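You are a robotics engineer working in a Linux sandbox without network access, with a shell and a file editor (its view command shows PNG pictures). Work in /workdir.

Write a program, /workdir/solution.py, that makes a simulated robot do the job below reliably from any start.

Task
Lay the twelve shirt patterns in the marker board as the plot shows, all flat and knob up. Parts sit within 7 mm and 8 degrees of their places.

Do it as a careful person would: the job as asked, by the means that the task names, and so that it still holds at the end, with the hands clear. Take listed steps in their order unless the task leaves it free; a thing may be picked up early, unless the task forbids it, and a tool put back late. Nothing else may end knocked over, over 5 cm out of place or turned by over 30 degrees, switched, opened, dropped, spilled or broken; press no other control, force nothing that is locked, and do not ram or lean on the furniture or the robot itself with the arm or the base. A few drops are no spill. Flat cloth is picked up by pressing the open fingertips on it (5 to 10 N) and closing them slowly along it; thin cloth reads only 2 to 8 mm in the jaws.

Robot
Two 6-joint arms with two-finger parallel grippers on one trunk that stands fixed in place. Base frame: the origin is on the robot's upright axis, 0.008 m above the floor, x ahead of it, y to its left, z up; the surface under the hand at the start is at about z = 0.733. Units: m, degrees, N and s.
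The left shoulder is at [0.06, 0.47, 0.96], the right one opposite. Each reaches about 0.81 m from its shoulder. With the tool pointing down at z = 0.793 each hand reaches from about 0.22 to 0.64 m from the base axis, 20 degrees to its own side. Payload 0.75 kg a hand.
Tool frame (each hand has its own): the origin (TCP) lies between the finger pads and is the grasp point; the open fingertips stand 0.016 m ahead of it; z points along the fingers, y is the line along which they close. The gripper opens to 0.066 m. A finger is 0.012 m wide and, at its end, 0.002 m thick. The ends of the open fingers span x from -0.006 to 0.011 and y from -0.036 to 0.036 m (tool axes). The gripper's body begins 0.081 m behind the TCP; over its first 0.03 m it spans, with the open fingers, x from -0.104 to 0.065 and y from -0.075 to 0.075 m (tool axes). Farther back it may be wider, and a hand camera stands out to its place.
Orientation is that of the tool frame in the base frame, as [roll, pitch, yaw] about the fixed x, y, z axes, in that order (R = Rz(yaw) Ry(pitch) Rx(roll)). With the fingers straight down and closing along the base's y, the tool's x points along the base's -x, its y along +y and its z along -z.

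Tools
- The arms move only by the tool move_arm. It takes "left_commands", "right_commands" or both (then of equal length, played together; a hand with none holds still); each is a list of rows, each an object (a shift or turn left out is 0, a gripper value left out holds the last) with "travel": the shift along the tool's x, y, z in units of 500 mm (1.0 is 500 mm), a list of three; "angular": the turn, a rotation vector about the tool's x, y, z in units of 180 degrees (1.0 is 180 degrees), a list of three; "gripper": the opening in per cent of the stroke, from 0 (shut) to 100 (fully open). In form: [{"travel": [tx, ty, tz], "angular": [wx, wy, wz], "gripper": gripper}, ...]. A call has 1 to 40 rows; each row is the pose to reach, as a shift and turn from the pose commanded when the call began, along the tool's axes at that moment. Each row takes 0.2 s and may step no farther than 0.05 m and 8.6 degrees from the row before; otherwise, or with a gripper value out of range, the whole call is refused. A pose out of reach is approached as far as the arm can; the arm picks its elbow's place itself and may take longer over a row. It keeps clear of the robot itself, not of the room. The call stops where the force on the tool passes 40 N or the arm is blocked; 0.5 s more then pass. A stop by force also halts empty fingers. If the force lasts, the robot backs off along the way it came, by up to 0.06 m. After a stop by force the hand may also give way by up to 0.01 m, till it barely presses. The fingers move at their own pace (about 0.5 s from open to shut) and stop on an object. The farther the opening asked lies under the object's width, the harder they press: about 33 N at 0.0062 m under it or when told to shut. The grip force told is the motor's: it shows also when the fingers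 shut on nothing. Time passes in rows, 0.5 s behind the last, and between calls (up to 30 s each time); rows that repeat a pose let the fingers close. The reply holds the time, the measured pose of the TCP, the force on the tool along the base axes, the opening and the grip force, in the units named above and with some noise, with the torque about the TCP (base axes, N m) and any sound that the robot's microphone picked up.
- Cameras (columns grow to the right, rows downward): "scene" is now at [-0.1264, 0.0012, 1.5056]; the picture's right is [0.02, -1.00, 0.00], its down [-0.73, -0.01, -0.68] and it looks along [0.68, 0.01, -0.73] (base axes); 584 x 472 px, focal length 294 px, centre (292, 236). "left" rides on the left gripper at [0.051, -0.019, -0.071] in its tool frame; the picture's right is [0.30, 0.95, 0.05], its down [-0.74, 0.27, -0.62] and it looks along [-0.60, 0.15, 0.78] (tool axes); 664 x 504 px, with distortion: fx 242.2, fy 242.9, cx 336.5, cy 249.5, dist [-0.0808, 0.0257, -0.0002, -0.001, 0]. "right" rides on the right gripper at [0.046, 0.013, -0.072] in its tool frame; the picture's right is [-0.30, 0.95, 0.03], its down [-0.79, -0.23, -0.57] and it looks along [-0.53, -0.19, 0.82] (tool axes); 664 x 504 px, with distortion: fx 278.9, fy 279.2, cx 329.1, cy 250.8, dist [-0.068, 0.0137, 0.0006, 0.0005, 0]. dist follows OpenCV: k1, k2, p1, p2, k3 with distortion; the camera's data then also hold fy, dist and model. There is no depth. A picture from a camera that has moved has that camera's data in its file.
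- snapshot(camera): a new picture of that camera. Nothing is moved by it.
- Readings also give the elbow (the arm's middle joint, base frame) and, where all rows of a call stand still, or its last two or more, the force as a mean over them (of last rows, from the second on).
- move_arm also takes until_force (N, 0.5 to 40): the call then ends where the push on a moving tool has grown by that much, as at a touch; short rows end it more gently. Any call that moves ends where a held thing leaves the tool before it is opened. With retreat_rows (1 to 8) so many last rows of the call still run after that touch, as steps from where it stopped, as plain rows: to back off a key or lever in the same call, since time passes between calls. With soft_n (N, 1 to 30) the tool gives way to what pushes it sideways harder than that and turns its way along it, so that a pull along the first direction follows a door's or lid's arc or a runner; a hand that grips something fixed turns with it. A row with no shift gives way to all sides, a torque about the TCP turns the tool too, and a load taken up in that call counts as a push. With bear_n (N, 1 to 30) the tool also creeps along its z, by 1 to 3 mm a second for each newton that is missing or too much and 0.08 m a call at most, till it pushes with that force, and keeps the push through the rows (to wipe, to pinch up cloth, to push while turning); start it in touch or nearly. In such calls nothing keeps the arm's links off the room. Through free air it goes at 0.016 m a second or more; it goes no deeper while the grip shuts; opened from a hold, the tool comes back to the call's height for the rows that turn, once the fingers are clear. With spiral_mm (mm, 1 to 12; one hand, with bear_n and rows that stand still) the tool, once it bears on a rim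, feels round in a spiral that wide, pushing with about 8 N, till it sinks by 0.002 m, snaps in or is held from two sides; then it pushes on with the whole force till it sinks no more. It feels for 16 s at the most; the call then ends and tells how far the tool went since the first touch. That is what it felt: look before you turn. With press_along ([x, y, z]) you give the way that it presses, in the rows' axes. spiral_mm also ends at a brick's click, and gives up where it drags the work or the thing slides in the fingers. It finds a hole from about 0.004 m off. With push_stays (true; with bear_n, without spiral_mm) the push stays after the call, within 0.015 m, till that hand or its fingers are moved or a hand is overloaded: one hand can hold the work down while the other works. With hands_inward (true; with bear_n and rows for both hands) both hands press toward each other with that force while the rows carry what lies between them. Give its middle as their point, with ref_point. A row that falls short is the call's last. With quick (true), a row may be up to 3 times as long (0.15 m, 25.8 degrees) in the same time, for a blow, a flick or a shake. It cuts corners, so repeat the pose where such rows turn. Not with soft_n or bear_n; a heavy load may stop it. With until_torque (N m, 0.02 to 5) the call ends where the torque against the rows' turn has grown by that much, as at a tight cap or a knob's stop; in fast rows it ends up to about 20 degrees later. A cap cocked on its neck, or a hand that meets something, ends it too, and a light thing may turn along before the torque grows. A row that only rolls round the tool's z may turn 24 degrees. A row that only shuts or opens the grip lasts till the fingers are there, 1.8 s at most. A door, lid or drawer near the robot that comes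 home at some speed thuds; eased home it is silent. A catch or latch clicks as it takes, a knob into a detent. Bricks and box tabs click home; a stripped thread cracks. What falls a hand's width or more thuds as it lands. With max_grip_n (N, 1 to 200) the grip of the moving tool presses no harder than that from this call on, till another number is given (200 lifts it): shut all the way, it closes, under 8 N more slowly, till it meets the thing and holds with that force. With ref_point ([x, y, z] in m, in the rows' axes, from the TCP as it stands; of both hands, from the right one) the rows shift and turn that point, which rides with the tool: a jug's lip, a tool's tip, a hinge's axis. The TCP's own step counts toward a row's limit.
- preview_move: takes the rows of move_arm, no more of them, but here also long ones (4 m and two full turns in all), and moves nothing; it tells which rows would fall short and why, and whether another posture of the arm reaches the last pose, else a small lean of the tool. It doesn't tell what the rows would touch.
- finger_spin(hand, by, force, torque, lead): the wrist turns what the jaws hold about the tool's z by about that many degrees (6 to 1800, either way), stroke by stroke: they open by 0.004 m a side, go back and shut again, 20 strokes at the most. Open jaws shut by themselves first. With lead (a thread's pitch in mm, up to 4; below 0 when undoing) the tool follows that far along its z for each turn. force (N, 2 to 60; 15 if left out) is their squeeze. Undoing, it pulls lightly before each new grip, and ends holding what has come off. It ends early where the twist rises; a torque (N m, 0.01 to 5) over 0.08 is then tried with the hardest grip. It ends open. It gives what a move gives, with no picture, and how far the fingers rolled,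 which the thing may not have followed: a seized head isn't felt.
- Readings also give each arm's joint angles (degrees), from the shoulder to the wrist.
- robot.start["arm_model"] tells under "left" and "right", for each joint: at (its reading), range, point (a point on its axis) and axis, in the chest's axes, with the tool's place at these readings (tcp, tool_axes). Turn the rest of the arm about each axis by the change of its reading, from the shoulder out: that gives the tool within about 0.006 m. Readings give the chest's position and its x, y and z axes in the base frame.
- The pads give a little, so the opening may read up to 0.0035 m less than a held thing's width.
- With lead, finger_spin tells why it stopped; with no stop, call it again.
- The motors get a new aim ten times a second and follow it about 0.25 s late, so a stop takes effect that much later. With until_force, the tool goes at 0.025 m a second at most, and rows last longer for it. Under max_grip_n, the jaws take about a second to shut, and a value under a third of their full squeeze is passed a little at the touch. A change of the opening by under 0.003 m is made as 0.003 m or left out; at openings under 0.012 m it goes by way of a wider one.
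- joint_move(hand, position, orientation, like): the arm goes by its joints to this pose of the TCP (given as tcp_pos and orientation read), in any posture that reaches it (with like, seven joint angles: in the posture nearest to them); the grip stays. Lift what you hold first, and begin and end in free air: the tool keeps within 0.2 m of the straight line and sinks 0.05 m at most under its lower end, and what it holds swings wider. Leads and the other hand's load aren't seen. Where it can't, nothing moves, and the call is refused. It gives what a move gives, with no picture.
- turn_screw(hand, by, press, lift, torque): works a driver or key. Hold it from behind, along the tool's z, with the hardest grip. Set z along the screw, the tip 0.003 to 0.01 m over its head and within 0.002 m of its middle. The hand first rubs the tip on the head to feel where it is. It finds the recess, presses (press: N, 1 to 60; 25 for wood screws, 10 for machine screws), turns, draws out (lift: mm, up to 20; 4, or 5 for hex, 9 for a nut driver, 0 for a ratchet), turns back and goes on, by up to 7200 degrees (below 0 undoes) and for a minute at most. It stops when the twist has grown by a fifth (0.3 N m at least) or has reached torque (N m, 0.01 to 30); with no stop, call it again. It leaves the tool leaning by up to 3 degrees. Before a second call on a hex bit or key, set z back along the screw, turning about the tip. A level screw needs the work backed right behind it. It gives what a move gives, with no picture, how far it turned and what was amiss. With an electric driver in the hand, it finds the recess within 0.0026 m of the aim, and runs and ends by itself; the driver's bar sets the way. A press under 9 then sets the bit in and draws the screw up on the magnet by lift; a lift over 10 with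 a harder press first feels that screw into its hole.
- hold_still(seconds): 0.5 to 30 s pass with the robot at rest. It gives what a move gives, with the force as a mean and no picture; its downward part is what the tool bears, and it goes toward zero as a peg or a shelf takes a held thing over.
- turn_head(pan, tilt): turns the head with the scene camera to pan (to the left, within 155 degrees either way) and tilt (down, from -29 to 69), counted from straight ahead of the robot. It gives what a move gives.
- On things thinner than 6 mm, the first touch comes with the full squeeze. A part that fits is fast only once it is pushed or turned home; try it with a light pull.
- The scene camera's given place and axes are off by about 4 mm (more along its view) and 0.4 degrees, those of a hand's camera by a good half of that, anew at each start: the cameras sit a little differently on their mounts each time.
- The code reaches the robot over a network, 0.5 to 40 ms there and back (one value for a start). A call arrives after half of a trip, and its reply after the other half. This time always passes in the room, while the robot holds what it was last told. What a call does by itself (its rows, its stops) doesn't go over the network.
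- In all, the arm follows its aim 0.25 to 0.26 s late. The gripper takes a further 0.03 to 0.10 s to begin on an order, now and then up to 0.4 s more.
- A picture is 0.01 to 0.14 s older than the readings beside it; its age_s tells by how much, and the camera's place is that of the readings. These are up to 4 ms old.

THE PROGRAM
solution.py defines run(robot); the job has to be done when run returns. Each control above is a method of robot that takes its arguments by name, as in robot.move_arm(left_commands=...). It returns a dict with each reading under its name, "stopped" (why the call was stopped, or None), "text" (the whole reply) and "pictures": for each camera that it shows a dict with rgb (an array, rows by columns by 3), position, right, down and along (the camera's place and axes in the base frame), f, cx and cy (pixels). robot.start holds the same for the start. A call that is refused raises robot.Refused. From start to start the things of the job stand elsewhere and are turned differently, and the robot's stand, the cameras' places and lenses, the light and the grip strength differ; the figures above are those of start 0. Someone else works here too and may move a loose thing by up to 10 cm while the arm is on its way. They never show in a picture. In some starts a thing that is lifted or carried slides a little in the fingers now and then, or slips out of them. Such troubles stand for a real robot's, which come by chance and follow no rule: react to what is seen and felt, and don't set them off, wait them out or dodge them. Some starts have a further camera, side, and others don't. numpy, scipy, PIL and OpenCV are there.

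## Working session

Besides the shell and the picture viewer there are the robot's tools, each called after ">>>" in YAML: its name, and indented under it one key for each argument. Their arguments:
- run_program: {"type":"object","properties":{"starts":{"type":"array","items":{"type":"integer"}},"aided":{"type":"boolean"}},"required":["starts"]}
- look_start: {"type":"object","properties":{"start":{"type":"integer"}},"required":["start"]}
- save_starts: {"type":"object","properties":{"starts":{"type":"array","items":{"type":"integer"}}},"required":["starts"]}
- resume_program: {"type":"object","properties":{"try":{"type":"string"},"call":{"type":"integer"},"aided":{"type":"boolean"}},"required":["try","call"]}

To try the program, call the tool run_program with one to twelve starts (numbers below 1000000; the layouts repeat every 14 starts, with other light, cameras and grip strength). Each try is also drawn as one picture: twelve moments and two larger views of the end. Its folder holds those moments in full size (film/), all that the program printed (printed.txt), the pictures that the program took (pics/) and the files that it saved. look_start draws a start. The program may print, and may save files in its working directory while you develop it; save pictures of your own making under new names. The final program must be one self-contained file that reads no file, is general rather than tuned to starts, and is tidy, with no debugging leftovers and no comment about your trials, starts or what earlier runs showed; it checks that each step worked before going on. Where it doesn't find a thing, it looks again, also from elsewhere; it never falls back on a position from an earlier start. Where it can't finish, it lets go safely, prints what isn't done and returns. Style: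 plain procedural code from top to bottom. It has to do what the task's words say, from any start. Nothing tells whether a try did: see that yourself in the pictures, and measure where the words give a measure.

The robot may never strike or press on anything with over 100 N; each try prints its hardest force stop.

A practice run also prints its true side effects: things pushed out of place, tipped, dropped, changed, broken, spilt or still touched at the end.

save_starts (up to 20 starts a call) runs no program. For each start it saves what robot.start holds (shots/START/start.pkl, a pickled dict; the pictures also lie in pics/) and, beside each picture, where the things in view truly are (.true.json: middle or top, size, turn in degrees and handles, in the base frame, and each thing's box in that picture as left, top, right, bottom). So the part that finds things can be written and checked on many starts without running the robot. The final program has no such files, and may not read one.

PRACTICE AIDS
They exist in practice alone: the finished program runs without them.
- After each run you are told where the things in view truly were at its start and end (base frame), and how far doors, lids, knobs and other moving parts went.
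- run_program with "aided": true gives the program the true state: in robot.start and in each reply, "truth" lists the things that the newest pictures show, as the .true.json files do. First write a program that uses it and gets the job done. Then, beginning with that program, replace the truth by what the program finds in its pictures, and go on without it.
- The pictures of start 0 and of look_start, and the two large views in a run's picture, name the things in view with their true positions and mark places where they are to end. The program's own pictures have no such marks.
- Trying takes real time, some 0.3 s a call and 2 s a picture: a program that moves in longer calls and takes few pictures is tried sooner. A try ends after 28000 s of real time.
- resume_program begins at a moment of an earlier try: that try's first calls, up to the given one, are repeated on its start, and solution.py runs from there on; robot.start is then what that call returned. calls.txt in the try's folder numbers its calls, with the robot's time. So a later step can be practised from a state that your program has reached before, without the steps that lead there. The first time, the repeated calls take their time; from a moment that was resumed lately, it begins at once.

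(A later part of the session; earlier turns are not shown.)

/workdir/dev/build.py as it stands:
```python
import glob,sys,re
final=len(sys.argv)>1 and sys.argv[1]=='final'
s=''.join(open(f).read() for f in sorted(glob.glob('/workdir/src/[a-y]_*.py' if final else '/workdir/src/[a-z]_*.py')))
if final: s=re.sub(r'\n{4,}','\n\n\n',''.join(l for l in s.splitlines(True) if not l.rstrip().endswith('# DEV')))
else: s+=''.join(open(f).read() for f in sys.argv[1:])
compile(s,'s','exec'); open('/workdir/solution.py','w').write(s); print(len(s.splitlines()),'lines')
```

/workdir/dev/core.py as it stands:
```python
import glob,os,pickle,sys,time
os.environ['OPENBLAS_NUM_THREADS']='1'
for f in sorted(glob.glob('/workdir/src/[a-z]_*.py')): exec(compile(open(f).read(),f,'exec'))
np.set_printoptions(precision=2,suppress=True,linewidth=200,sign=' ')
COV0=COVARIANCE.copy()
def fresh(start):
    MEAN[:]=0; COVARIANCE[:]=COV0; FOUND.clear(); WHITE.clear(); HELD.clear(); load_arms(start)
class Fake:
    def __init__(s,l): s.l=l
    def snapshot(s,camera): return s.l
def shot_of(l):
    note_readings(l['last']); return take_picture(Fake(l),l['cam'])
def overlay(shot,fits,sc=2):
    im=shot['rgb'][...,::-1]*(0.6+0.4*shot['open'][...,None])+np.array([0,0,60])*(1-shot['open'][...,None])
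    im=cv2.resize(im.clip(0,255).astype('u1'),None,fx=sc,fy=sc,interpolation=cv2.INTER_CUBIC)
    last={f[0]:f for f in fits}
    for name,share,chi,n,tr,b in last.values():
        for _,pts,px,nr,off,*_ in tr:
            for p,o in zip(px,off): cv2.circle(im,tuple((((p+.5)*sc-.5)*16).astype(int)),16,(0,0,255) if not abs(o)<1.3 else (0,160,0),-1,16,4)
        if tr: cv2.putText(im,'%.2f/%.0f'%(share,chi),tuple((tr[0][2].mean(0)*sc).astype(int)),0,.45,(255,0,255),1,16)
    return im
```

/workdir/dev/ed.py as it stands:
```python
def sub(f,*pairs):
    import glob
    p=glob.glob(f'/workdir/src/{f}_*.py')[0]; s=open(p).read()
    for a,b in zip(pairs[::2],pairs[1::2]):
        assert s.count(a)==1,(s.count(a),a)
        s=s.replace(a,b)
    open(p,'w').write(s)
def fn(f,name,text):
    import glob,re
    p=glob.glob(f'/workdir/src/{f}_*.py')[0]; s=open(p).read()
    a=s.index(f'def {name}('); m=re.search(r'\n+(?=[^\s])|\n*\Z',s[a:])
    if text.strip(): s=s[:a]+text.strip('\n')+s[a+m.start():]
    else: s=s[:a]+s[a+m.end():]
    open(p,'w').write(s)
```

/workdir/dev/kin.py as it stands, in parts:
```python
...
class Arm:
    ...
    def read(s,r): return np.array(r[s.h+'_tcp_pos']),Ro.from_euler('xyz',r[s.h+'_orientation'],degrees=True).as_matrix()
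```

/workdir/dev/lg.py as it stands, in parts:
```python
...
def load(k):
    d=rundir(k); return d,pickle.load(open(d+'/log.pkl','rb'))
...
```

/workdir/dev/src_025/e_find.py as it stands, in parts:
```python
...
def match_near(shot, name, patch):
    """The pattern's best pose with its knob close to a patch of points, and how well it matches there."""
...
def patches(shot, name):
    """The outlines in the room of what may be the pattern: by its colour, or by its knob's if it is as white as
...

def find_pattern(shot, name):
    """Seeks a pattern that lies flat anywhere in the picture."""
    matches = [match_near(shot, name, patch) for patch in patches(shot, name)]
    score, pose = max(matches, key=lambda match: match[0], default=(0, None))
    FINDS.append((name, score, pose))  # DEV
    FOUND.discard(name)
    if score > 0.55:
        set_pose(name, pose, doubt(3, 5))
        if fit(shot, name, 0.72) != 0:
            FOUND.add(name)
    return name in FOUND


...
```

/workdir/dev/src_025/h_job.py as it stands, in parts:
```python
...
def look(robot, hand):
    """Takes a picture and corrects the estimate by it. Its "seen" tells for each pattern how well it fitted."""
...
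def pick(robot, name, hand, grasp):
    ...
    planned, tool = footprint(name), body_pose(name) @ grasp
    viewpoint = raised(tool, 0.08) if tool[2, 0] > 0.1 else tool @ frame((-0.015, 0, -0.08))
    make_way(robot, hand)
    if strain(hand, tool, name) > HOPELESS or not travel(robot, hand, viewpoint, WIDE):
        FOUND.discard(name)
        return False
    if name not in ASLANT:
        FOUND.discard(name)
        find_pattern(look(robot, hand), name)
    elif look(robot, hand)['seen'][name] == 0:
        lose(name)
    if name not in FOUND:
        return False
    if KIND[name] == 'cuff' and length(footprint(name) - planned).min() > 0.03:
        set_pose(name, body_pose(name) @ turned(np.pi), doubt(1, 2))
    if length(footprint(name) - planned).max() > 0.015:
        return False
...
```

View /workdir/dev/a.png

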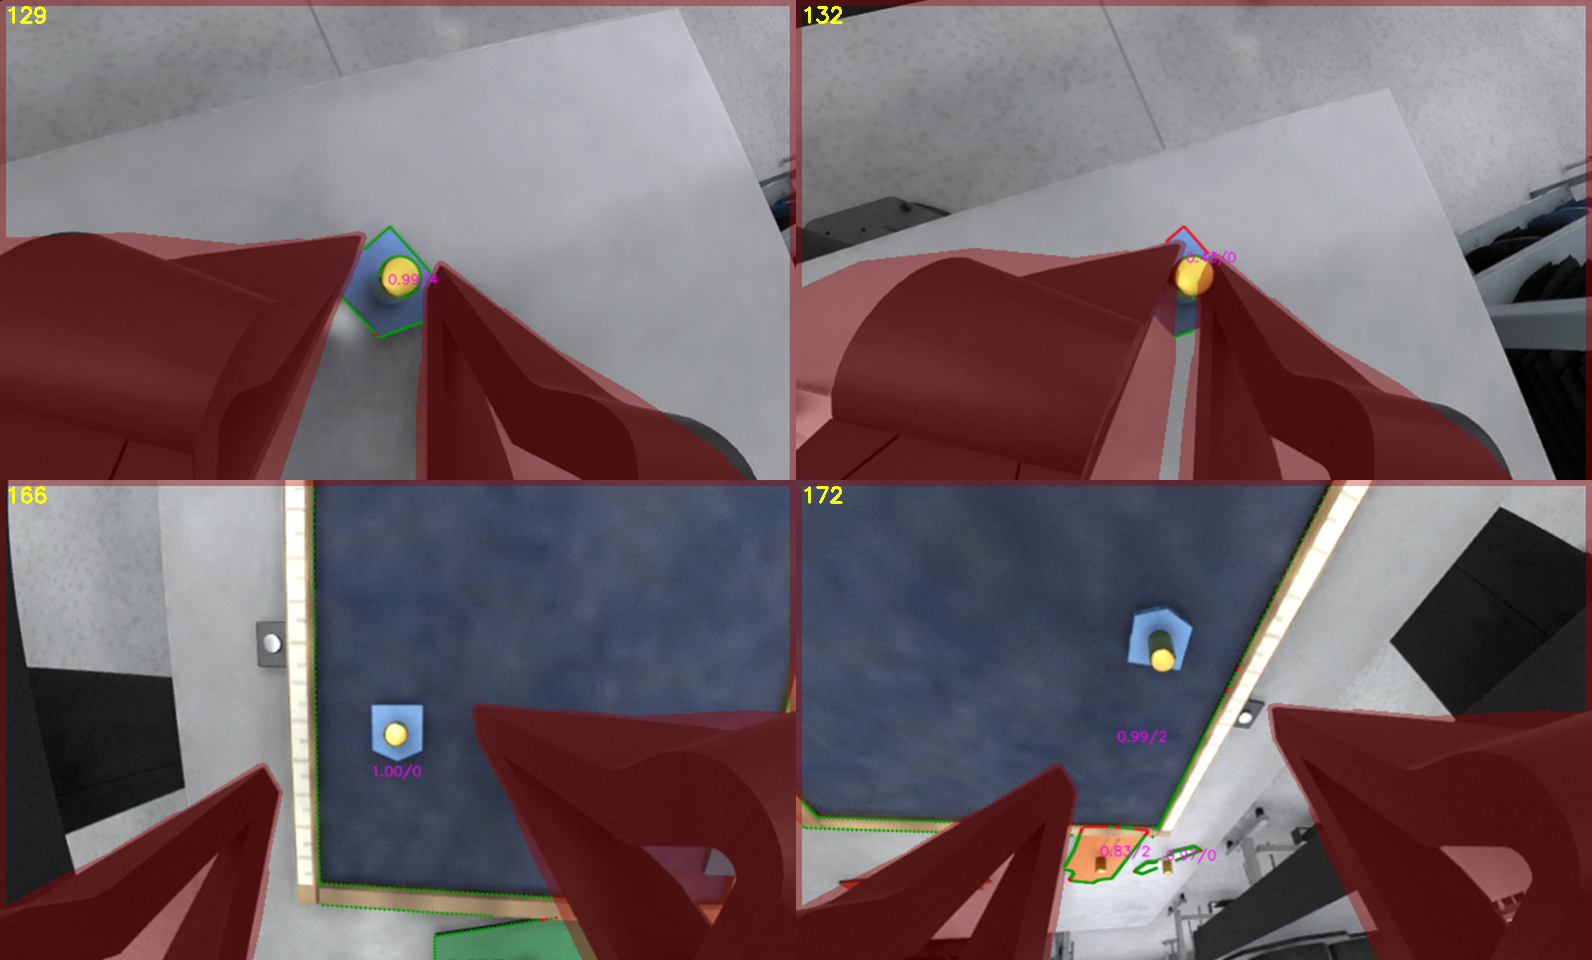

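```bash
cd /workdir/dev; python3 - <<'E'
from ed import *
sub('e','''def find_pattern(shot, name):
    """Seeks a pattern that lies flat anywhere in the picture."""
    matches = [match_near(shot, name, patch) for patch in patches(shot, name)]
''','''def find_pattern(shot, name, *expected):
    """Seeks a pattern that lies flat: wherever the picture has its colour, and at the outlines that are given."""
    matches = [match_near(shot, name, patch) for patch in [*patches(shot, name), *expected]]
''')
sub('h','find_pattern(look(robot, hand), name)','find_pattern(look(robot, hand), name, planned)')
E
f() { python3 lg.py 025_start$1 $2 $3 1 | grep -v route | cut -c1-150; echo; }; f 509 400 416; f 508 104 110; f 508 306 313;  python3 lg.py 025_start504 470 560 0 | grep -E 'plan|laid|put|exam|insp' | cut -c1-150; f 505 262 270
```

```text
401 settled 4 1.23 True
402 pack 2.00 [-0.30 -0.90] [0.90 1.50] [0.50 0.00]
402  fits boad:97/0 rigt:100/0 yoke:100/0 colr:100/0 cold:98/0 cuf1:98/2 cuf2:84/1 cuf2:84/1
414 settled 11 4.61 True
414 FAILED right front True True True

104 flat cuff 1 0.24 0.71 1.00 1.00
104 laid cuff 1 err [-2.69 -0.07 -1.54] 179.8 tilt 0/0.0 z [0.743, 0.761] off [3.07 1.33] -0.3
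104 plan pocket 1 left 0 300 0.16 4.80 [0.40 0.03]
104  fits boad:100/2 left:97/0 sle1:97/0 cuf1:100/1 cuf1:97/1
108  fits boad:98/1 rigt:100/0 sle1:99/5 sle2:97/3 cold:100/0 poc1:100/2 find pocket 1:82
109 settled 0 1.48 True
110 FAILED pocket 1 False False False
110  fits boad:87/0 rigt:100/0 cold:97/0 poc1:0/0 poc1:0/0

307  fits boad:100/0 rigt:100/0 cuf1:100/0 poc1:100/0 poc2:100/0 cold:100/0 find collar stand:96
308 settled 0 1.11 True
309  fits boad:100/0 cold:100/1
312 settled 2 0.87 True
313 FAILED collar stand False False False
313  fits boad:100/0 cold:61/0 cold:61/0

471 put back err [-43.11 -60.87 -52.00] -11.4 tilt 0/0.0 z [0.785, 0.805]
482 examined back [0.49 0.32 0.73] 0.50 0.94 1.00 0.88 True True
482 plan back left 0 255 0.12 0.16 None
512 laid back err [-0.67 3.90 1.41] 0.2 tilt 0/0.0 z [0.742, 0.761] off [0.55 -1.09] -0.3
514 inspected
514 plan pocket 1 right -10 285 0.52 0.49 None
550 laid pocket 1 err [-0.70 5.31 1.36] 0.2 tilt 0/0.0 z [0.742, 0.761] off [0.18 -0.44] -0.2
553 inspected
262 settled 0 0.30 False
262  fits boad:99/0 cuf2:94/0 cuf1:100/1
263 settled 1 0.57 False
264  fits boad:99/1 cuf2:92/0 cuf1:100/1
267  fits boad:98/0 sle1:100/0 cuf1:98/0 cuf2:100/0
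269 flat cuff 2 0.22 0.46 1.00 1.00
269 laid cuff 2 err [-2.97 -6.37 -0.41] -0.4 tilt 0/0.0 z [0.742, 0.761] off [1.96 0.29] -0.1
269 plan collar stand right -36 15 1.51 6.24 [0.40 -0.00]
269  fits boad:98/0 back:98/0 cuf1:100/0 cuf2:100/1 poc2:100/0 cuf2:100/0
270 STOP joint 6 at its end (1 
270 FAILED collar stand False False False
```

```bash
cd /workdir/dev; python3 lg.py 025_start509 380 450 2 | grep -v -E 'route|fits' | cut -c1-150 | head -50; python3 - <<'E'
from lg import *
d,E=load('025_start509')
for e in E:
    if e[0]=='call' and 397<=e[1]<=414 and e[2]=='move_arm':
        h=[k for k in e[3]][0].split('_')[0]; print(e[1],e[4][h+'_tcp_pos'],e[4][h+'_orientation'],e[4][h+'_force'])
E
```

```text
380 miss [0.05 -0.25 0.22 -0.15 -0.18 -0.01] [-3.20 -1.35 -0.76 0.00 2.10 -2.91] 24 True
381 miss [0.21 0.32 -0.33 0.02 0.04 0.33] [1.55 1.35 0.69 4.26 -4.61 2.32] 24 True
383 miss [0.09 0.29 0.12 0.37 0.01 -0.21] [0.04 1.90 -0.04 1.99 -1.18 -2.40] 5 True
384 miss [-0.05 0.02 0.08 0.05 0.11 -0.01] [0.09 0.45 0.12 0.55 -0.09 -0.43] 1 True
384 settled 1 0.83 True
386 miss [0.18 -0.12 -0.06 0.94 -0.48 -1.04] [-0.08 1.74 -0.07 2.13 -0.83 -2.57] 2 True
387 miss [0.04 -0.15 0.10 0.21 -0.06 -0.27] [0.18 0.05 -0.08 1.14 -0.56 -1.28] 1 True
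387 settled 1 0.66 True
388 pregrip right front err [-3.61 -1.78 0.15] -0.3 tilt 0/0.0 z [0.737, 0.756]
389 grip 10.20
390 miss [-0.03 0.29 -0.07 0.45 0.10 -0.51] [0.00 -1.70 -0.15 -1.77 1.24 2.25] 5 True
393 miss [-0.04 0.36 -1.18 -0.53 0.69 0.49] [-0.36 3.14 -6.21 1.17 2.82 -2.08] 24 True
394 pack 2.00 [-0.30 -0.60] [1.20 1.50] [0.00 0.00]
395 miss [-0.05 -0.35 -0.02 -0.53 0.04 0.44] [0.04 1.09 -0.30 -0.76 -0.80 0.77] 2 True
396 miss [-0.05 -0.26 0.43 -0.09 -0.79 0.03] [-0.05 -0.35 -0.02 -0.53 0.04 0.44] 1 True
396 settled 2 2.10 True
397 pack 2.00 [-0.30 -0.60] [0.90 1.50] [0.50 0.00]
398 miss [0.00 0.16 -1.12 0.00 0.90 -0.04] [0.03 0.57 0.38 -0.55 -1.27 0.82] 2 True
399 miss [-0.03 0.16 -1.42 0.08 1.06 -0.08] [0.00 0.16 -1.12 0.00 0.90 -0.04] 1 True
400 miss [-0.05 0.02 -0.67 -0.37 0.36 0.21] [-0.03 0.16 -1.42 0.08 1.06 -0.08] 1 True
401 miss [-0.00 0.04 -0.00 -0.04 -0.37 0.03] [-0.05 0.02 -0.67 -0.37 0.36 0.21] 1 True
401 settled 4 1.23 True
402 pack 2.00 [-0.30 -0.90] [0.90 1.50] [0.50 0.00]
403 miss [-0.03 0.08 -0.74 -0.06 0.57 -0.07] [0.05 0.14 0.17 -0.38 -0.69 0.35] 1 True
404 miss [-0.05 -0.21 -0.04 0.04 -0.15 0.17] [-0.03 0.08 -0.74 -0.06 0.57 -0.07] 1 True
405 miss [-0.00 0.45 -0.04 -0.28 -0.02 0.11] [-0.05 -0.21 -0.04 0.04 -0.15 0.17] 1 True
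406 miss [0.03 0.24 -0.14 0.08 0.17 -0.07] [-0.00 0.45 -0.04 -0.28 -0.02 0.11] 1 True
407 miss [0.01 -0.18 0.11 -0.46 0.09 0.53] [0.03 0.24 -0.14 0.08 0.17 -0.07] 1 True
408 miss [0.03 0.10 0.10 -0.08 0.02 -0.22] [0.01 -0.18 0.11 -0.46 0.09 0.53] 1 True
409 miss [-0.03 -0.05 -0.20 -0.05 -0.23 0.07] [0.03 0.10 0.10 -0.08 0.02 -0.22] 1 True
410 miss [-0.01 0.24 0.23 0.03 -0.09 -0.11] [-0.03 -0.05 -0.20 -0.05 -0.23 0.07] 1 True
411 miss [-0.03 0.33 -1.23 0.28 0.47 -0.62] [-0.01 0.24 0.23 0.03 -0.09 -0.11] 1 True
412 miss [0.01 0.13 -0.61 0.11 0.19 -0.22] [-0.03 0.33 -1.23 0.28 0.47 -0.62] 1 True
413 miss [0.02 -0.11 -0.18 -0.12 -0.04 0.33] [0.01 0.13 -0.61 0.11 0.19 -0.22] 1 True
414 miss [-0.02 0.37 0.15 -0.09 0.01 0.25] [0.02 -0.11 -0.18 -0.12 -0.04 0.33] 1 True
414 settled 11 4.61 True
414 FAILED right front True True True
415 miss [-0.01 -0.15 0.51 -0.14 -0.44 0.10] [-0.00 -0.97 -0.23 0.28 1.16 -0.40] 3 True
417 miss [0.12 -0.40 0.84 0.39 -0.71 0.06] [1.12 -6.30 11.90 9.70 -14.80 11.32] 24 True
419 miss [-0.02 -0.42 0.55 -0.20 -0.51 0.50] [0.07 1.52 0.02 1.78 -1.03 -2.02] 5 True
419 settled 1 3.09 True
421 miss [0.02 -0.03 0.26 -0.39 0.08 0.32] [-0.22 1.07 0.31 1.78 -0.89 -1.86] 1 False
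422 miss [0.01 0.07 0.27 0.37 -0.37 -0.21] [0.02 -0.03 0.26 -0.39 0.08 0.32] 1 False
422 settled 2 1.72 False
424 miss [0.02 0.16 0.08 -0.18 0.26 0.37] [-0.00 -1.81 0.09 -2.00 1.03 2.44] 2 True
426 miss [0.04 -0.06 -0.13 0.06 0.09 0.07] [0.00 -1.78 -0.18 -1.85 1.32 2.36] 3 True
427 flat right front 0.24 0.65 -60.00 1.00
427 put right front err [-3.52 -1.90 0.30] -0.7 tilt 0/0.0 z [0.737, 0.756]
427 plan right front left -36 15 1.20 1.09 None
428 miss [0.01 -0.06 0.03 0.24 -0.18 -0.27] [-0.08 0.07 -0.21 0.13 0.39 -0.09] 24 True
398 [0.5201, -0.0056, 0.769] [177.7, -27.5, -25.3] [1.0, -0.8, 1.8]
399 [0.5193, -0.0051, 0.7674] [177.8, -27.4, -25.4] [-6.4, 7.5, 1.7]
400 [0.5192, -0.0065, 0.7694] [177.6, -27.2, -25.3] [-6.9, 8.0, 1.5]
401 [0.5212, -0.0061, 0.773] [177.9, -27.3, -25.2] [-4.5, 6.2, -1.0]
403 [0.5199, -0.006, 0.7685] [177.7, -27.5, -25.2] [-2.9, 3.3, 1.0]
404 [0.5204, -0.0059, 0.7687] [178.1, -27.3, -25.5] [-6.7, 8.3, 1.4]
405 [0.5218, -0.008, 0.7764] [177.4, -27.9, -25.0] [2.0, -3.5, -4.1]
406 [0.5223, -0.0068, 0.7737] [177.7, -27.9, -25.1] [-2.4, 3.2, 1.6]
407 [0.5209, -0.0074, 0.7701] [177.6, -27.5, -25.4] [-4.6, 5.5, 1.5]
408 [0.5222, -0.0072, 0.7734] [177.5, -27.8, -24.8] [8.5, -9.2, -5.1]
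409 [0.5201, -0.0055, 0.7694] [178.0, -27.2, -25.3] [-3.4, 3.8, 1.0]
410 [0.5226, -0.0079, 0.7757] [177.6, -28.0, -25.0] [7.5, -9.2, -4.0]
411 [0.5193, -0.0041, 0.7683] [177.9, -27.3, -24.9] [-5.7, 5.5, 2.0]
412 [0.5205, -0.005, 0.7695] [177.9, -27.4, -25.1] [-7.8, 7.8, 1.6]
413 [0.5206, -0.0056, 0.769] [178.0, -27.3, -25.5] [-6.8, 7.9, 2.1]
414 [0.5225, -0.0084, 0.7768] [177.6, -28.1, -25.3] [5.1, -7.2, -4.9]
```

```bash
cd /workdir/dev; python3 build.py final; awk 'length>120' ../solution.py; python3 build.py; rm -rf src_026; cp -r ../src src_026
```

```text
1519 lines
1590 lines
```

>>> run_program:
  starts: [516,517,518,519,520,521,522,523,524,525,530,531]
  aided: true

```text
start 516: the program ran to its end; ended at 886 s after 501 calls; force stops 0; side effects: none; picture: runs/026_start516/film.png
truly, at the start (base frame, m): back pattern middle [0.311, -0.44, 0.741], turned 66.0 degrees; front pattern middle [0.342, 0.31, 0.741], turned -81.0 degrees; front pattern middle [0.269, -0.186, 0.741], turned 92.0 degrees; sleeve pattern middle [0.465, 0.339, 0.741], turned -85.0 degrees; sleeve pattern middle [0.464, -0.209, 0.741], turned -104.0 degrees; yoke pattern middle [0.574, -0.345, 0.741], turned -141.0 degrees; collar pattern middle [0.393, -0.298, 0.741], turned -154.0 degrees; collar stand pattern middle [0.232, 0.523, 0.741], turned 16.0 degrees; cuff pattern middle [0.695, 0.363, 0.741], turned -139.0 degrees; cuff pattern middle [0.429, 0.442, 0.741], turned 175.0 degrees; pocket pattern middle [0.229, 0.402, 0.741], turned 59.0 degrees; pocket pattern middle [0.463, 0.576, 0.741], turned 112.0 degrees
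truly, at the end (base frame, m): back pattern middle [0.338, 0.105, 0.751], turned -89.0 degrees; front pattern middle [0.43, 0.107, 0.751], turned -89.0 degrees; front pattern middle [0.492, 0.108, 0.751], turned 92.0 degrees; sleeve pattern middle [0.403, -0.027, 0.751], turned 91.0 degrees; sleeve pattern middle [0.327, -0.03, 0.751], turned -89.0 degrees; yoke pattern middle [0.458, -0.012, 0.751], turned -89.0 degrees; collar pattern middle [0.48, -0.01, 0.751], turned -88.0 degrees; collar stand pattern middle [0.497, -0.011, 0.751], turned -88.0 degrees; cuff pattern middle [0.514, 0.01, 0.751], turned -89.0 degrees; cuff pattern middle [0.516, -0.04, 0.751], turned -89.0 degrees; pocket pattern middle [0.487, -0.072, 0.751], turned -89.0 degrees; pocket pattern middle [0.454, -0.073, 0.751], turned -89.0 degrees
All twelve patterns lie flat in their places.
calls 501 cpu 62 418 FAILED left front F F F

start 517: the program ran to its end; ended at 817 s after 486 calls; force stops 0; side effects: none; picture: runs/026_start517/film.png
truly, at the start (base frame, m): back pattern middle [0.558, 0.294, 0.746], turned -142.0 degrees; front pattern middle [0.242, -0.185, 0.746], turned -94.0 degrees; front pattern middle [0.416, 0.307, 0.746], turned 76.0 degrees; sleeve pattern middle [0.539, -0.272, 0.746], turned 94.0 degrees; sleeve pattern middle [0.412, -0.208, 0.746], turned -71.0 degrees; yoke pattern middle [0.471, -0.451, 0.746], turned -84.0 degrees; collar pattern middle [0.387, -0.395, 0.746], turned 28.0 degrees; collar stand pattern middle [0.243, 0.242, 0.746], turned -75.0 degrees; cuff pattern middle [0.386, 0.495, 0.746], turned 70.0 degrees; cuff pattern middle [0.312, 0.378, 0.746], turned 134.0 degrees; pocket pattern middle [0.496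, 0.516, 0.746], turned 44.0 degrees; pocket pattern middle [0.347, 0.426, 0.746], turned 66.0 degrees; marker plot middle [0.723, -0.045, 0.866], turned -86.0 degrees
truly, at the end (base frame, m): back pattern middle [0.35, 0.121, 0.757], turned -94.0 degrees; front pattern middle [0.445, 0.115, 0.757], turned -94.0 degrees; front pattern middle [0.511, 0.109, 0.757], turned 86.0 degrees; sleeve pattern middle [0.324, -0.018, 0.757], turned -94.0 degrees; sleeve pattern middle [0.404, -0.023, 0.757], turned 86.0 degrees; yoke pattern middle [0.465, -0.012, 0.757], turned -94.0 degrees; collar pattern middle [0.487, -0.014, 0.757], turned -94.0 degrees; collar stand pattern middle [0.505, -0.015, 0.757], turned -94.0 degrees; cuff pattern middle [0.526, 0.004, 0.757], turned -93.0 degrees; cuff pattern middle [0.521, -0.049, 0.757], turned -94.0 degrees; pocket pattern middle [0.49, -0.077, 0.757], turned -94.0 degrees; pocket pattern middle [0.456, -0.076, 0.757], turned -94.0 degrees; overlock thread cone middle [0.411, -0.786, 0.791], turned -94.0 degrees; cone dish middle [0.317, -0.781, 0.745], turned -94.0 degrees
All twelve patterns lie flat in their places.
calls 486 cpu 65 265 FAILED yoke F F F

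start 518: the program ran to its end; ended at 792 s after 473 calls; force stops 0; side effects: none; picture: runs/026_start518/film.png
truly, at the start (base frame, m): back pattern middle [0.524, 0.354, 0.742], turned -51.0 degrees; front pattern middle [0.236, -0.344, 0.742], turned -92.0 degrees; front pattern middle [0.57, -0.176, 0.742], turned -123.0 degrees; sleeve pattern middle [0.367, 0.337, 0.742], turned 97.0 degrees; sleeve pattern middle [0.35, -0.142, 0.742], turned 122.0 degrees; yoke pattern middle [0.274, 0.138, 0.742], turned -94.0 degrees; collar pattern middle [0.436, -0.407, 0.742], turned 104.0 degrees; collar stand pattern middle [0.494, -0.37, 0.742], turned -68.0 degrees; cuff pattern middle [0.627, 0.483, 0.742], turned -100.0 degrees; cuff pattern middle [0.276, 0.374, 0.742], turned 92.0 degrees; pocket pattern middle [0.425, 0.436, 0.742], turned 65.0 degrees; pocket pattern middle [0.301, 0.467, 0.742], turned -178.0 degrees
truly, at the end (base frame, m): back pattern middle [0.376, 0.125, 0.751], turned -95.0 degrees; front pattern middle [0.466, 0.117, 0.751], turned -95.0 degrees; front pattern middle [0.525, 0.109, 0.751], turned 85.0 degrees; sleeve pattern middle [0.351, -0.004, 0.751], turned -95.0 degrees; sleeve pattern middle [0.426, -0.01, 0.751], turned 85.0 degrees; yoke pattern middle [0.483, -0.002, 0.751], turned -95.0 degrees; collar pattern middle [0.502, -0.004, 0.751], turned -95.0 degrees; collar stand pattern middle [0.52, -0.005, 0.751], turned -94.0 degrees; cuff pattern middle [0.534, -0.036, 0.751], turned -94.0 degrees; cuff pattern middle [0.537, 0.014, 0.751], turned -95.0 degrees; pocket pattern middle [0.471, -0.061, 0.751], turned -94.0 degrees; pocket pattern middle [0.502, -0.064, 0.751], turned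 -95.0 degrees; overlock thread cone middle [0.413, -0.78, 0.791], turned -95.0 degrees; cone dish middle [0.32, -0.773, 0.742], turned -95.0 degrees
All twelve patterns lie flat in their places.
calls 473 cpu 56

start 519: the program ran to its end; ended at 1026 s after 588 calls; force stops 0; side effects: none; picture: runs/026_start519/film.png
truly, at the start (base frame, m): back pattern middle [0.49, 0.303, 0.742], turned 95.0 degrees; front pattern middle [0.361, -0.322, 0.742], turned 126.0 degrees; front pattern middle [0.303, 0.197, 0.742], turned 70.0 degrees; sleeve pattern middle [0.598, -0.271, 0.742], turned -103.0 degrees; sleeve pattern middle [0.485, -0.238, 0.742], turned -69.0 degrees; yoke pattern middle [0.522, -0.477, 0.742], turned 38.0 degrees; collar pattern middle [0.345, 0.323, 0.742], turned -4.0 degrees; collar stand pattern middle [0.777, -0.437, 0.742], turned 177.0 degrees; cuff pattern middle [0.37, 0.451, 0.742], turned 154.0 degrees; cuff pattern middle [0.456, 0.432, 0.742], turned 124.0 degrees; pocket pattern middle [0.292, 0.367, 0.742], turned 88.0 degrees; pocket pattern middle [0.305, -0.028, 0.742], turned 66.0 degrees
truly, at the end (base frame, m): back pattern middle [0.404, 0.015, 0.751], turned -83.0 degrees; front pattern middle [0.492, 0.027, 0.751], turned -83.0 degrees; front pattern middle [0.551, 0.034, 0.751], turned 97.0 degrees; sleeve pattern middle [0.48, -0.105, 0.751], turned 97.0 degrees; sleeve pattern middle [0.407, -0.114, 0.751], turned -83.0 degrees; yoke pattern middle [0.531, -0.083, 0.751], turned -83.0 degrees; collar pattern middle [0.552, -0.08, 0.751], turned -83.0 degrees; collar stand pattern middle [0.568, -0.079, 0.751], turned -83.0 degrees; cuff pattern middle [0.583, -0.057, 0.751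], turned 97.0 degrees; cuff pattern middle [0.59, -0.106, 0.751], turned 98.0 degrees; pocket pattern middle [0.564, -0.138, 0.751], turned -83.0 degrees; pocket pattern middle [0.533, -0.141, 0.751], turned -83.0 degrees
All twelve patterns lie flat in their places.
calls 588 cpu 72 139 FAILED pocket 1 T F F; 277 STOP joint 6 at its end (1 ; 277 FAILED collar stand F F F

start 520: the program ran to its end; ended at 1043 s after 619 calls; force stops 0; side effects: none; picture: runs/026_start520/film.png
truly, at the start (base frame, m): back pattern middle [0.592, -0.238, 0.745], turned 21.0 degrees; front pattern middle [0.325, -0.309, 0.745], turned -55.0 degrees; front pattern middle [0.316, 0.176, 0.745], turned 13.0 degrees; sleeve pattern middle [0.481, 0.294, 0.745], turned 22.0 degrees; sleeve pattern middle [0.46, -0.291, 0.745], turned -92.0 degrees; yoke pattern middle [0.222, 0.307, 0.745], turned 73.0 degrees; collar pattern middle [0.48, -0.4, 0.745], turned -151.0 degrees; collar stand pattern middle [0.751, -0.263, 0.745], turned 166.0 degrees; cuff pattern middle [0.2, 0.395, 0.745], turned 5.0 degrees; cuff pattern middle [0.422, 0.385, 0.745], turned 128.0 degrees; pocket pattern middle [0.251, 0.457, 0.745], turned 89.0 degrees; pocket pattern middle [0.562, 0.372, 0.745], turned -51.0 degrees
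truly, at the end (base frame, m): back pattern middle [0.37, 0.033, 0.755], turned -82.0 degrees; front pattern middle [0.456, 0.047, 0.755], turned -82.0 degrees; front pattern middle [0.518, 0.054, 0.755], turned 98.0 degrees; sleeve pattern middle [0.449, -0.084, 0.755], turned 98.0 degrees; sleeve pattern middle [0.376, -0.097, 0.755], turned -82.0 degrees; yoke pattern middle [0.5, -0.064, 0.755], turned -82.0 degrees; collar pattern middle [0.52, -0.06, 0.755], turned -81.0 degrees; collar stand pattern middle [0.538, -0.059, 0.755], turned -82.0 degrees; cuff pattern middle [0.558, -0.086, 0.755], turned 98.0 degrees; cuff pattern middle [0.551, -0.036, 0.755], turned -82.0 degrees; pocket pattern middle [0.504, -0.122, 0.755], turned -81.0 degrees; pocket pattern middle [0.534, -0.118, 0.755], turned -82.0 degrees
The right front slipped out of the fingers.
All twelve patterns lie flat in their places.
calls 619 cpu 74 437 STOP stopped in row 6 (left hand): the held thing left the tool; the commanded pose is now the measured one; 437 FAILED right front T T F

start 521: the program ran to its end; ended at 754 s after 470 calls; force stops 0; side effects: none; picture: runs/026_start521/film.png
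truly, at the start (base frame, m): back pattern middle [0.538, 0.431, 0.744], turned -163.0 degrees; front pattern middle [0.445, -0.177, 0.744], turned -98.0 degrees; front pattern middle [0.32, -0.191, 0.744], turned 103.0 degrees; sleeve pattern middle [0.327, 0.472, 0.744], turned 143.0 degrees; sleeve pattern middle [0.565, -0.345, 0.744], turned 36.0 degrees; yoke pattern middle [0.26, 0.282, 0.744], turned 109.0 degrees; collar pattern middle [0.412, -0.342, 0.744], turned 88.0 degrees; collar stand pattern middle [0.373, -0.367, 0.744], turned 94.0 degrees; cuff pattern middle [0.654, 0.493, 0.744], turned -100.0 degrees; cuff pattern middle [0.608, 0.193, 0.744], turned -96.0 degrees; pocket pattern middle [0.532, 0.307, 0.744], turned -93.0 degrees; pocket pattern middle [0.313, 0.285, 0.744], turned 18.0 degrees
truly, at the end (base frame, m): back pattern middle [0.361, 0.146, 0.754], turned -87.0 degrees; front pattern middle [0.459, 0.153, 0.754], turned -87.0 degrees; front pattern middle [0.526, 0.154, 0.754], turned 92.0 degrees; sleeve pattern middle [0.436, 0.009, 0.754], turned 93.0 degrees; sleeve pattern middle [0.353, 0.003, 0.754], turned -87.0 degrees; yoke pattern middle [0.495, 0.026, 0.754], turned -87.0 degrees; collar pattern middle [0.517, 0.026, 0.754], turned -87.0 degrees; collar stand pattern middle [0.534, 0.027, 0.754], turned -87.0 degrees; cuff pattern middle [0.556, -0.005, 0.754], turned -87.0 degrees; cuff pattern middle [0.554, 0.051, 0.754], turned -86.0 degrees; pocket pattern middle [0.527, -0.037, 0.754], turned -87.0 degrees; pocket pattern middle [0.492, -0.039, 0.754], turned -86.0 degrees; cone dish middle [0.433, -0.754, 0.742], turned -87.0 degrees; overlock thread cone middle [0.527, -0.749, 0.791], turned -87.0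 degrees
All twelve patterns lie flat in their places.
calls 470 cpu 59 110 FAILED pocket 1 T F F

start 522: the program ran to its end; ended at 998 s after 574 calls; force stops 0; side effects: none; picture: runs/026_start522/film.png
truly, at the start (base frame, m): back pattern middle [0.683, 0.271, 0.743], turned 125.0 degrees; front pattern middle [0.557, -0.24, 0.743], turned -53.0 degrees; front pattern middle [0.518, 0.28, 0.743], turned 52.0 degrees; sleeve pattern middle [0.292, -0.235, 0.743], turned 88.0 degrees; sleeve pattern middle [0.411, -0.242, 0.743], turned -97.0 degrees; yoke pattern middle [0.384, -0.354, 0.743], turned 37.0 degrees; collar pattern middle [0.254, -0.409, 0.743], turned 61.0 degrees; collar stand pattern middle [0.323, 0.165, 0.743], turned 102.0 degrees; cuff pattern middle [0.575, 0.404, 0.743], turned -12.0 degrees; cuff pattern middle [0.372, 0.375, 0.743], turned -86.0 degrees; pocket pattern middle [0.369, 0.291, 0.743], turned -55.0 degrees; pocket pattern middle [0.416, 0.433, 0.743], turned -107.0 degrees
truly, at the end (base frame, m): back pattern middle [0.43, 0.091, 0.752], turned -102.0 degrees; front pattern middle [0.518, 0.072, 0.752], turned -102.0 degrees; front pattern middle [0.577, 0.058, 0.752], turned 78.0 degrees; sleeve pattern middle [0.389, -0.036, 0.752], turned -102.0 degrees; sleeve pattern middle [0.463, -0.049, 0.752], turned 78.0 degrees; yoke pattern middle [0.519, -0.048, 0.752], turned -102.0 degrees; collar pattern middle [0.54, -0.052, 0.752], turned -102.0 degrees; collar stand pattern middle [0.555, -0.055, 0.752], turned -102.0 degrees; cuff pattern middle [0.577, -0.04, 0.752], turned -102.0 degrees; cuff pattern middle [0.567, -0.089, 0.752], turned 78.0 degrees; pocket pattern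 middle [0.502, -0.105, 0.752], turned -102.0 degrees; pocket pattern middle [0.532, -0.109, 0.752], turned -102.0 degrees; overlock thread cone middle [0.357, -0.811, 0.788], turned -102.0 degrees
All twelve patterns lie flat in their places.
calls 574 cpu 76 160 FAILED pocket 1 T F F; 269 FAILED collar stand F F F

start 523: the program ran to its end; ended at 853 s after 525 calls; force stops 0; side effects: none; picture: runs/026_start523/film.png
truly, at the start (base frame, m): back pattern middle [0.48, 0.337, 0.746], turned 115.0 degrees; front pattern middle [0.581, -0.323, 0.746], turned 78.0 degrees; front pattern middle [0.298, 0.14, 0.746], turned 10.0 degrees; sleeve pattern middle [0.318, -0.296, 0.746], turned 91.0 degrees; sleeve pattern middle [0.438, -0.404, 0.746], turned -96.0 degrees; yoke pattern middle [0.593, -0.467, 0.746], turned -21.0 degrees; collar pattern middle [0.261, 0.024, 0.746], turned 85.0 degrees; collar stand pattern middle [0.471, -0.573, 0.746], turned 89.0 degrees; cuff pattern middle [0.565, 0.124, 0.746], turned -103.0 degrees; cuff pattern middle [0.708, 0.196, 0.746], turned 131.0 degrees; pocket pattern middle [0.494, 0.183, 0.746], turned -116.0 degrees; pocket pattern middle [0.293, 0.287, 0.746], turned 8.0 degrees
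truly, at the end (base frame, m): back pattern middle [0.377, -0.017, 0.756], turned -88.0 degrees; front pattern middle [0.467, -0.014, 0.756], turned -88.0 degrees; front pattern middle [0.53, -0.012, 0.756], turned 92.0 degrees; sleeve pattern middle [0.443, -0.147, 0.756], turned 92.0 degrees; sleeve pattern middle [0.367, -0.152, 0.756], turned -88.0 degrees; yoke pattern middle [0.498, -0.132, 0.756], turned -88.0 degrees; collar pattern middle [0.519, -0.131, 0.756], turned -88.0 degrees; collar stand pattern middle [0.538, -0.129, 0.756], turned -87.0 degrees; cuff pattern middle [0.554, -0.111, 0.756], turned 91.0 degrees; cuff pattern middle [0.555, -0.161, 0.756], turned -88.0 degrees; pocket pattern middle [0.493, -0.19, 0.756], turned -88.0 degrees; pocket pattern middle [0.529, -0.191, 0.756], turned -87.0 degrees
All twelve patterns lie flat in their places.
calls 525 cpu 67 313 FAILED yoke T T T; 391 FAILED right front F F F

start 524: the program ran to its end; ended at 1041 s after 598 calls; force stops 0; side effects: none; picture: runs/026_start524/film.png
truly, at the start (base frame, m): back pattern middle [0.55, 0.304, 0.747], turned -78.0 degrees; front pattern middle [0.49, 0.477, 0.747], turned -1.0 degrees; front pattern middle [0.365, -0.309, 0.747], turned 97.0 degrees; sleeve pattern middle [0.638, -0.412, 0.747], turned -122.0 degrees; sleeve pattern middle [0.527, -0.243, 0.747], turned -68.0 degrees; yoke pattern middle [0.681, -0.214, 0.747], turned -18.0 degrees; collar pattern middle [0.424, 0.246, 0.747], turned -180.0 degrees; collar stand pattern middle [0.443, -0.417, 0.747], turned -172.0 degrees; cuff pattern middle [0.323, 0.139, 0.747], turned -68.0 degrees; cuff pattern middle [0.609, 0.519, 0.747], turned 125.0 degrees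; pocket pattern middle [0.541, 0.184, 0.747], turned 28.0 degrees; pocket pattern middle [0.689, 0.308, 0.747], turned -17.0 degrees
truly, at the end (base frame, m): back pattern middle [0.435, 0.074, 0.757], turned -90.0 degrees; front pattern middle [0.529, 0.073, 0.757], turned -91.0 degrees; front pattern middle [0.592, 0.072, 0.757], turned 90.0 degrees; sleeve pattern middle [0.419, -0.062, 0.757], turned -91.0 degrees; sleeve pattern middle [0.498, -0.062, 0.757], turned 89.0 degrees; yoke pattern middle [0.554, -0.049, 0.757], turned -90.0 degrees; collar pattern middle [0.578, -0.048, 0.757], turned -90.0 degrees; collar stand pattern middle [0.594, -0.048, 0.757], turned -90.0 degrees; cuff pattern middle [0.612, -0.079, 0.757], turned -90.0 degrees; cuff pattern middle [0.611, -0.028, 0.757], turned 89.0 degrees; pocket pattern middle [0.582, -0.109, 0.757], turned -91.0 degrees; pocket pattern middle [0.549, -0.108, 0.757], turned -90.0 degrees
All twelve patterns lie flat in their places.
calls 598 cpu 80 155 FAILED pocket 1 F F F

start 525: the program ran to its end; ended at 854 s after 522 calls; force stops 0; side effects: none; picture: runs/026_start525/film.png
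truly, at the start (base frame, m): back pattern middle [0.706, -0.186, 0.741], turned 2.0 degrees; front pattern middle [0.575, 0.394, 0.741], turned -165.0 degrees; front pattern middle [0.376, 0.321, 0.741], turned 80.0 degrees; sleeve pattern middle [0.333, -0.204, 0.741], turned 82.0 degrees; sleeve pattern middle [0.459, -0.132, 0.741], turned 3.0 degrees; yoke pattern middle [0.295, 0.325, 0.741], turned -130.0 degrees; collar pattern middle [0.317, -0.424, 0.741], turned 75.0 degrees; collar stand pattern middle [0.632, -0.322, 0.741], turned 113.0 degrees; cuff pattern middle [0.469, 0.47, 0.741], turned -30.0 degrees; cuff pattern middle [0.618, 0.272, 0.741], turned 161.0 degrees; pocket pattern middle [0.318, 0.493, 0.741], turned 108.0 degrees; pocket pattern middle [0.64, 0.503, 0.741], turned -123.0 degrees
truly, at the end (base frame, m): back pattern middle [0.388, 0.141, 0.752], turned -91.0 degrees; front pattern middle [0.486, 0.14, 0.752], turned -91.0 degrees; front pattern middle [0.55, 0.136, 0.752], turned 89.0 degrees; sleeve pattern middle [0.449, 0.001, 0.752], turned 89.0 degrees; sleeve pattern middle [0.368, 0.0, 0.752], turned -92.0 degrees; yoke pattern middle [0.509, 0.01, 0.752], turned -91.0 degrees; collar pattern middle [0.534, 0.012, 0.752], turned -92.0 degrees; collar stand pattern middle [0.551, 0.011, 0.752], turned -91.0 degrees; cuff pattern middle [0.569, -0.022, 0.752], turned -92.0 degrees; cuff pattern middle [0.57, 0.03, 0.752], turned 89.0 degrees; pocket pattern middle [0.538, -0.053, 0.752], turned -91.0 degrees; pocket pattern middle [0.503, -0.052, 0.752], turned -92.0 degrees; overlock thread cone middle [0.483, -0.763, 0.786], turned -92.0 degrees; cone dish middle [0.389, -0.762, 0.74], turned -92.0 degrees
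All twelve patterns lie flat in their places.
calls 522 cpu 59

start 530: the program ran to its end; ended at 1022 s after 581 calls; force stops 0; side effects: none; picture: runs/026_start530/film.png
truly, at the start (base frame, m): back pattern middle [0.311, -0.44, 0.741], turned 66.0 degrees; front pattern middle [0.341, 0.31, 0.741], turned -81.0 degrees; front pattern middle [0.269, -0.186, 0.741], turned 92.0 degrees; sleeve pattern middle [0.464, 0.34, 0.741], turned -85.0 degrees; sleeve pattern middle [0.464, -0.208, 0.741], turned -104.0 degrees; yoke pattern middle [0.574, -0.345, 0.741], turned -141.0 degrees; collar pattern middle [0.393, -0.298, 0.741], turned -154.0 degrees; collar stand pattern middle [0.231, 0.523, 0.741], turned 16.0 degrees; cuff pattern middle [0.695, 0.363, 0.741], turned -139.0 degrees; cuff pattern middle [0.429, 0.442, 0.741], turned 175.0 degrees; pocket pattern middle [0.228, 0.402, 0.741], turned 59.0 degrees; pocket pattern middle [0.463, 0.576, 0.741], turned 112.0 degrees
truly, at the end (base frame, m): back pattern middle [0.338, 0.105, 0.751], turned -88.0 degrees; front pattern middle [0.431, 0.107, 0.751], turned -89.0 degrees; front pattern middle [0.492, 0.109, 0.751], turned 91.0 degrees; sleeve pattern middle [0.402, -0.027, 0.751], turned 91.0 degrees; sleeve pattern middle [0.325, -0.029, 0.751], turned -89.0 degrees; yoke pattern middle [0.46, -0.011, 0.751], turned -89.0 degrees; collar pattern middle [0.481, -0.011, 0.751], turned -89.0 degrees; collar stand pattern middle [0.498, -0.008, 0.751], turned -88.0 degrees; cuff pattern middle [0.514, 0.01, 0.751], turned -89.0 degrees; cuff pattern middle [0.516, -0.042, 0.751], turned -89.0 degrees; pocket pattern middle [0.454, -0.072, 0.751], turned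 -89.0 degrees; pocket pattern middle [0.487, -0.072, 0.751], turned -89.0 degrees; overlock thread cone middle [0.472, -0.791, 0.792], turned -89.0 degrees
The pocket 2 slipped out of the fingers.
All twelve patterns lie flat in their places.
calls 581 cpu 71 119 STOP stopped in row 24 (left hand): the held thing left the tool; the commanded pose is now the measured one; 119 FAILED pocket 2 T T F; 253 FAILED collar stand F F F; 357 FAILED yoke T T T

start 531: the program ran to its end; ended at 777 s after 475 calls; force stops 0; side effects: none; picture: runs/026_start531/film.png
truly, at the start (base frame, m): back pattern middle [0.558, 0.294, 0.746], turned -142.0 degrees; front pattern middle [0.242, -0.185, 0.746], turned -94.0 degrees; front pattern middle [0.416, 0.307, 0.746], turned 76.0 degrees; sleeve pattern middle [0.539, -0.272, 0.746], turned 94.0 degrees; sleeve pattern middle [0.412, -0.208, 0.746], turned -71.0 degrees; yoke pattern middle [0.471, -0.451, 0.746], turned -84.0 degrees; collar pattern middle [0.387, -0.395, 0.746], turned 28.0 degrees; collar stand pattern middle [0.243, 0.242, 0.746], turned -75.0 degrees; cuff pattern middle [0.386, 0.495, 0.746], turned 70.0 degrees; cuff pattern middle [0.312, 0.378, 0.746], turned 134.0 degrees; pocket pattern middle [0.496, 0.516, 0.746], turned 44.0 degrees; pocket pattern middle [0.347, 0.426, 0.746], turned 66.0 degrees; marker plot middle [0.723, -0.045, 0.866], turned -86.0 degrees
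truly, at the end (base frame, m): back pattern middle [0.349, 0.121, 0.757], turned -93.0 degrees; front pattern middle [0.446, 0.115, 0.757], turned -94.0 degrees; front pattern middle [0.511, 0.109, 0.757], turned 86.0 degrees; sleeve pattern middle [0.407, -0.023, 0.757], turned 86.0 degrees; sleeve pattern middle [0.326, -0.018, 0.757], turned -94.0 degrees; yoke pattern middle [0.465, -0.011, 0.757], turned -94.0 degrees; collar pattern middle [0.49, -0.014, 0.757], turned -94.0 degrees; collar stand pattern middle [0.506, -0.015, 0.757], turned -94.0 degrees; cuff pattern middle [0.526, 0.005, 0.757], turned -94.0 degrees; cuff pattern middle [0.522, -0.048, 0.757], turned -94.0 degrees; pocket pattern middle [0.456, -0.075, 0.757], turned -94.0 degrees; pocket pattern middle [0.49, -0.077, 0.757], turned -94.0 degrees; overlock thread cone middle [0.411, -0.786, 0.791], turned -94.0 degrees; cone dish middle [0.317, -0.781, 0.745], turned -94.0 degrees
All twelve patterns lie flat in their places.
calls 475 cpu 58
```

```bash
cd /workdir/dev; diff -r src_026 ../src && echo same; python3 build.py final; cd ..; wc -l solution.py; awk 'length>120' solution.py; grep -nE 'DEV|note\(|check\(|TRACE|FITS|FINDS|PLOTS|truth|open\(|pickle|imwrite' solution.py; python3 -c "import ast;ast.parse(open('solution.py').read())"; python3 -m pyflakes solution.py 2>&1 | head; head -40 solution.py
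```

```text
same
1519 lines
1519 solution.py
python3.13: No module named pyflakes
"""Lays the twelve shirt patterns in the marker board as the plot shows.

The arms' readings are too coarse for gaps of 2 mm. So one Kalman filter holds the errors of the arms
and cameras together with the poses of the board and the patterns, and every picture corrects it by
the outlines that it shows. Lengths are in m and angles in radians; a pose is a 4 x 4 matrix.
"""
import cv2
import numpy as np
from scipy import ndimage
from scipy.spatial.transform import Rotation

MM = 0.001
DEG = np.pi / 180
SIDES = {'left': 1, 'right': -1}


def mirrored(half, flip):
    """A symmetric outline from one half of it."""
    other = [(x * flip[0], y * flip[1]) for x, y in half[::-1]]
    return half + [corner for corner in other if corner not in half]


# The parts at nominal size: each plate's outline, counter-clockwise, and the place of its knob, in mm.
FRONT = [(0, 0), (132, 0), (135, 10), (141, 17), (150, 19), (144, 50), (122, 49), (112, 53), (108, 63),
         (58, 61), (6, 63), (0, 38)]
DRAWINGS = {
    'back': (mirrored([(150, 48), (126, 48), (115, 52), (110, 60), (58, 58), (6, 60), (0, 28)], (1, -1)), (72, 0)),
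    'left front': (FRONT, (70, 30)),
    'right front': ([(x, -y) for x, y in FRONT[::-1]], (70, -30)),
    'sleeve': (mirrored([(122, 0), (120, 8), (113, 19), (101, 32), (96, 44), (0, 28)], (1, -1)), (60, 0)),
    'yoke': (mirrored([(46, 0), (46, 15), (19, 24), (13, 17), (0, 15)], (-1, 1)), (0, 7.5)),
    'collar': (mirrored([(37, 0), (44, 17), (20, 15)], (-1, 1)), (-18, 7.5)),
    'collar stand': (mirrored([(46, 0), (46, 8), (43, 12), (38, 14)], (-1, 1)), (20, 7)),
    'cuff': (mirrored([(25, 0), (25, 20)], (-1, 1)), (0, 10)),
    'pocket': (mirrored([(0, 0), (13.5, 6), (13.5, 30)], (-1, 1)), (0, 16)),
}
KIND = {kind + number: kind for kind in DRAWINGS
        for number in ((' 1', ' 2') if kind in ('sleeve', 'cuff', 'pocket') else ('',))}
OUTLINE = {name: np.subtract(*DRAWINGS[kind]) * MM for name, kind in KIND.items()}
SMALL = {name for name in KIND if np.ptp(OUTLINE[name][:, 1]) < 40 * MM}
```

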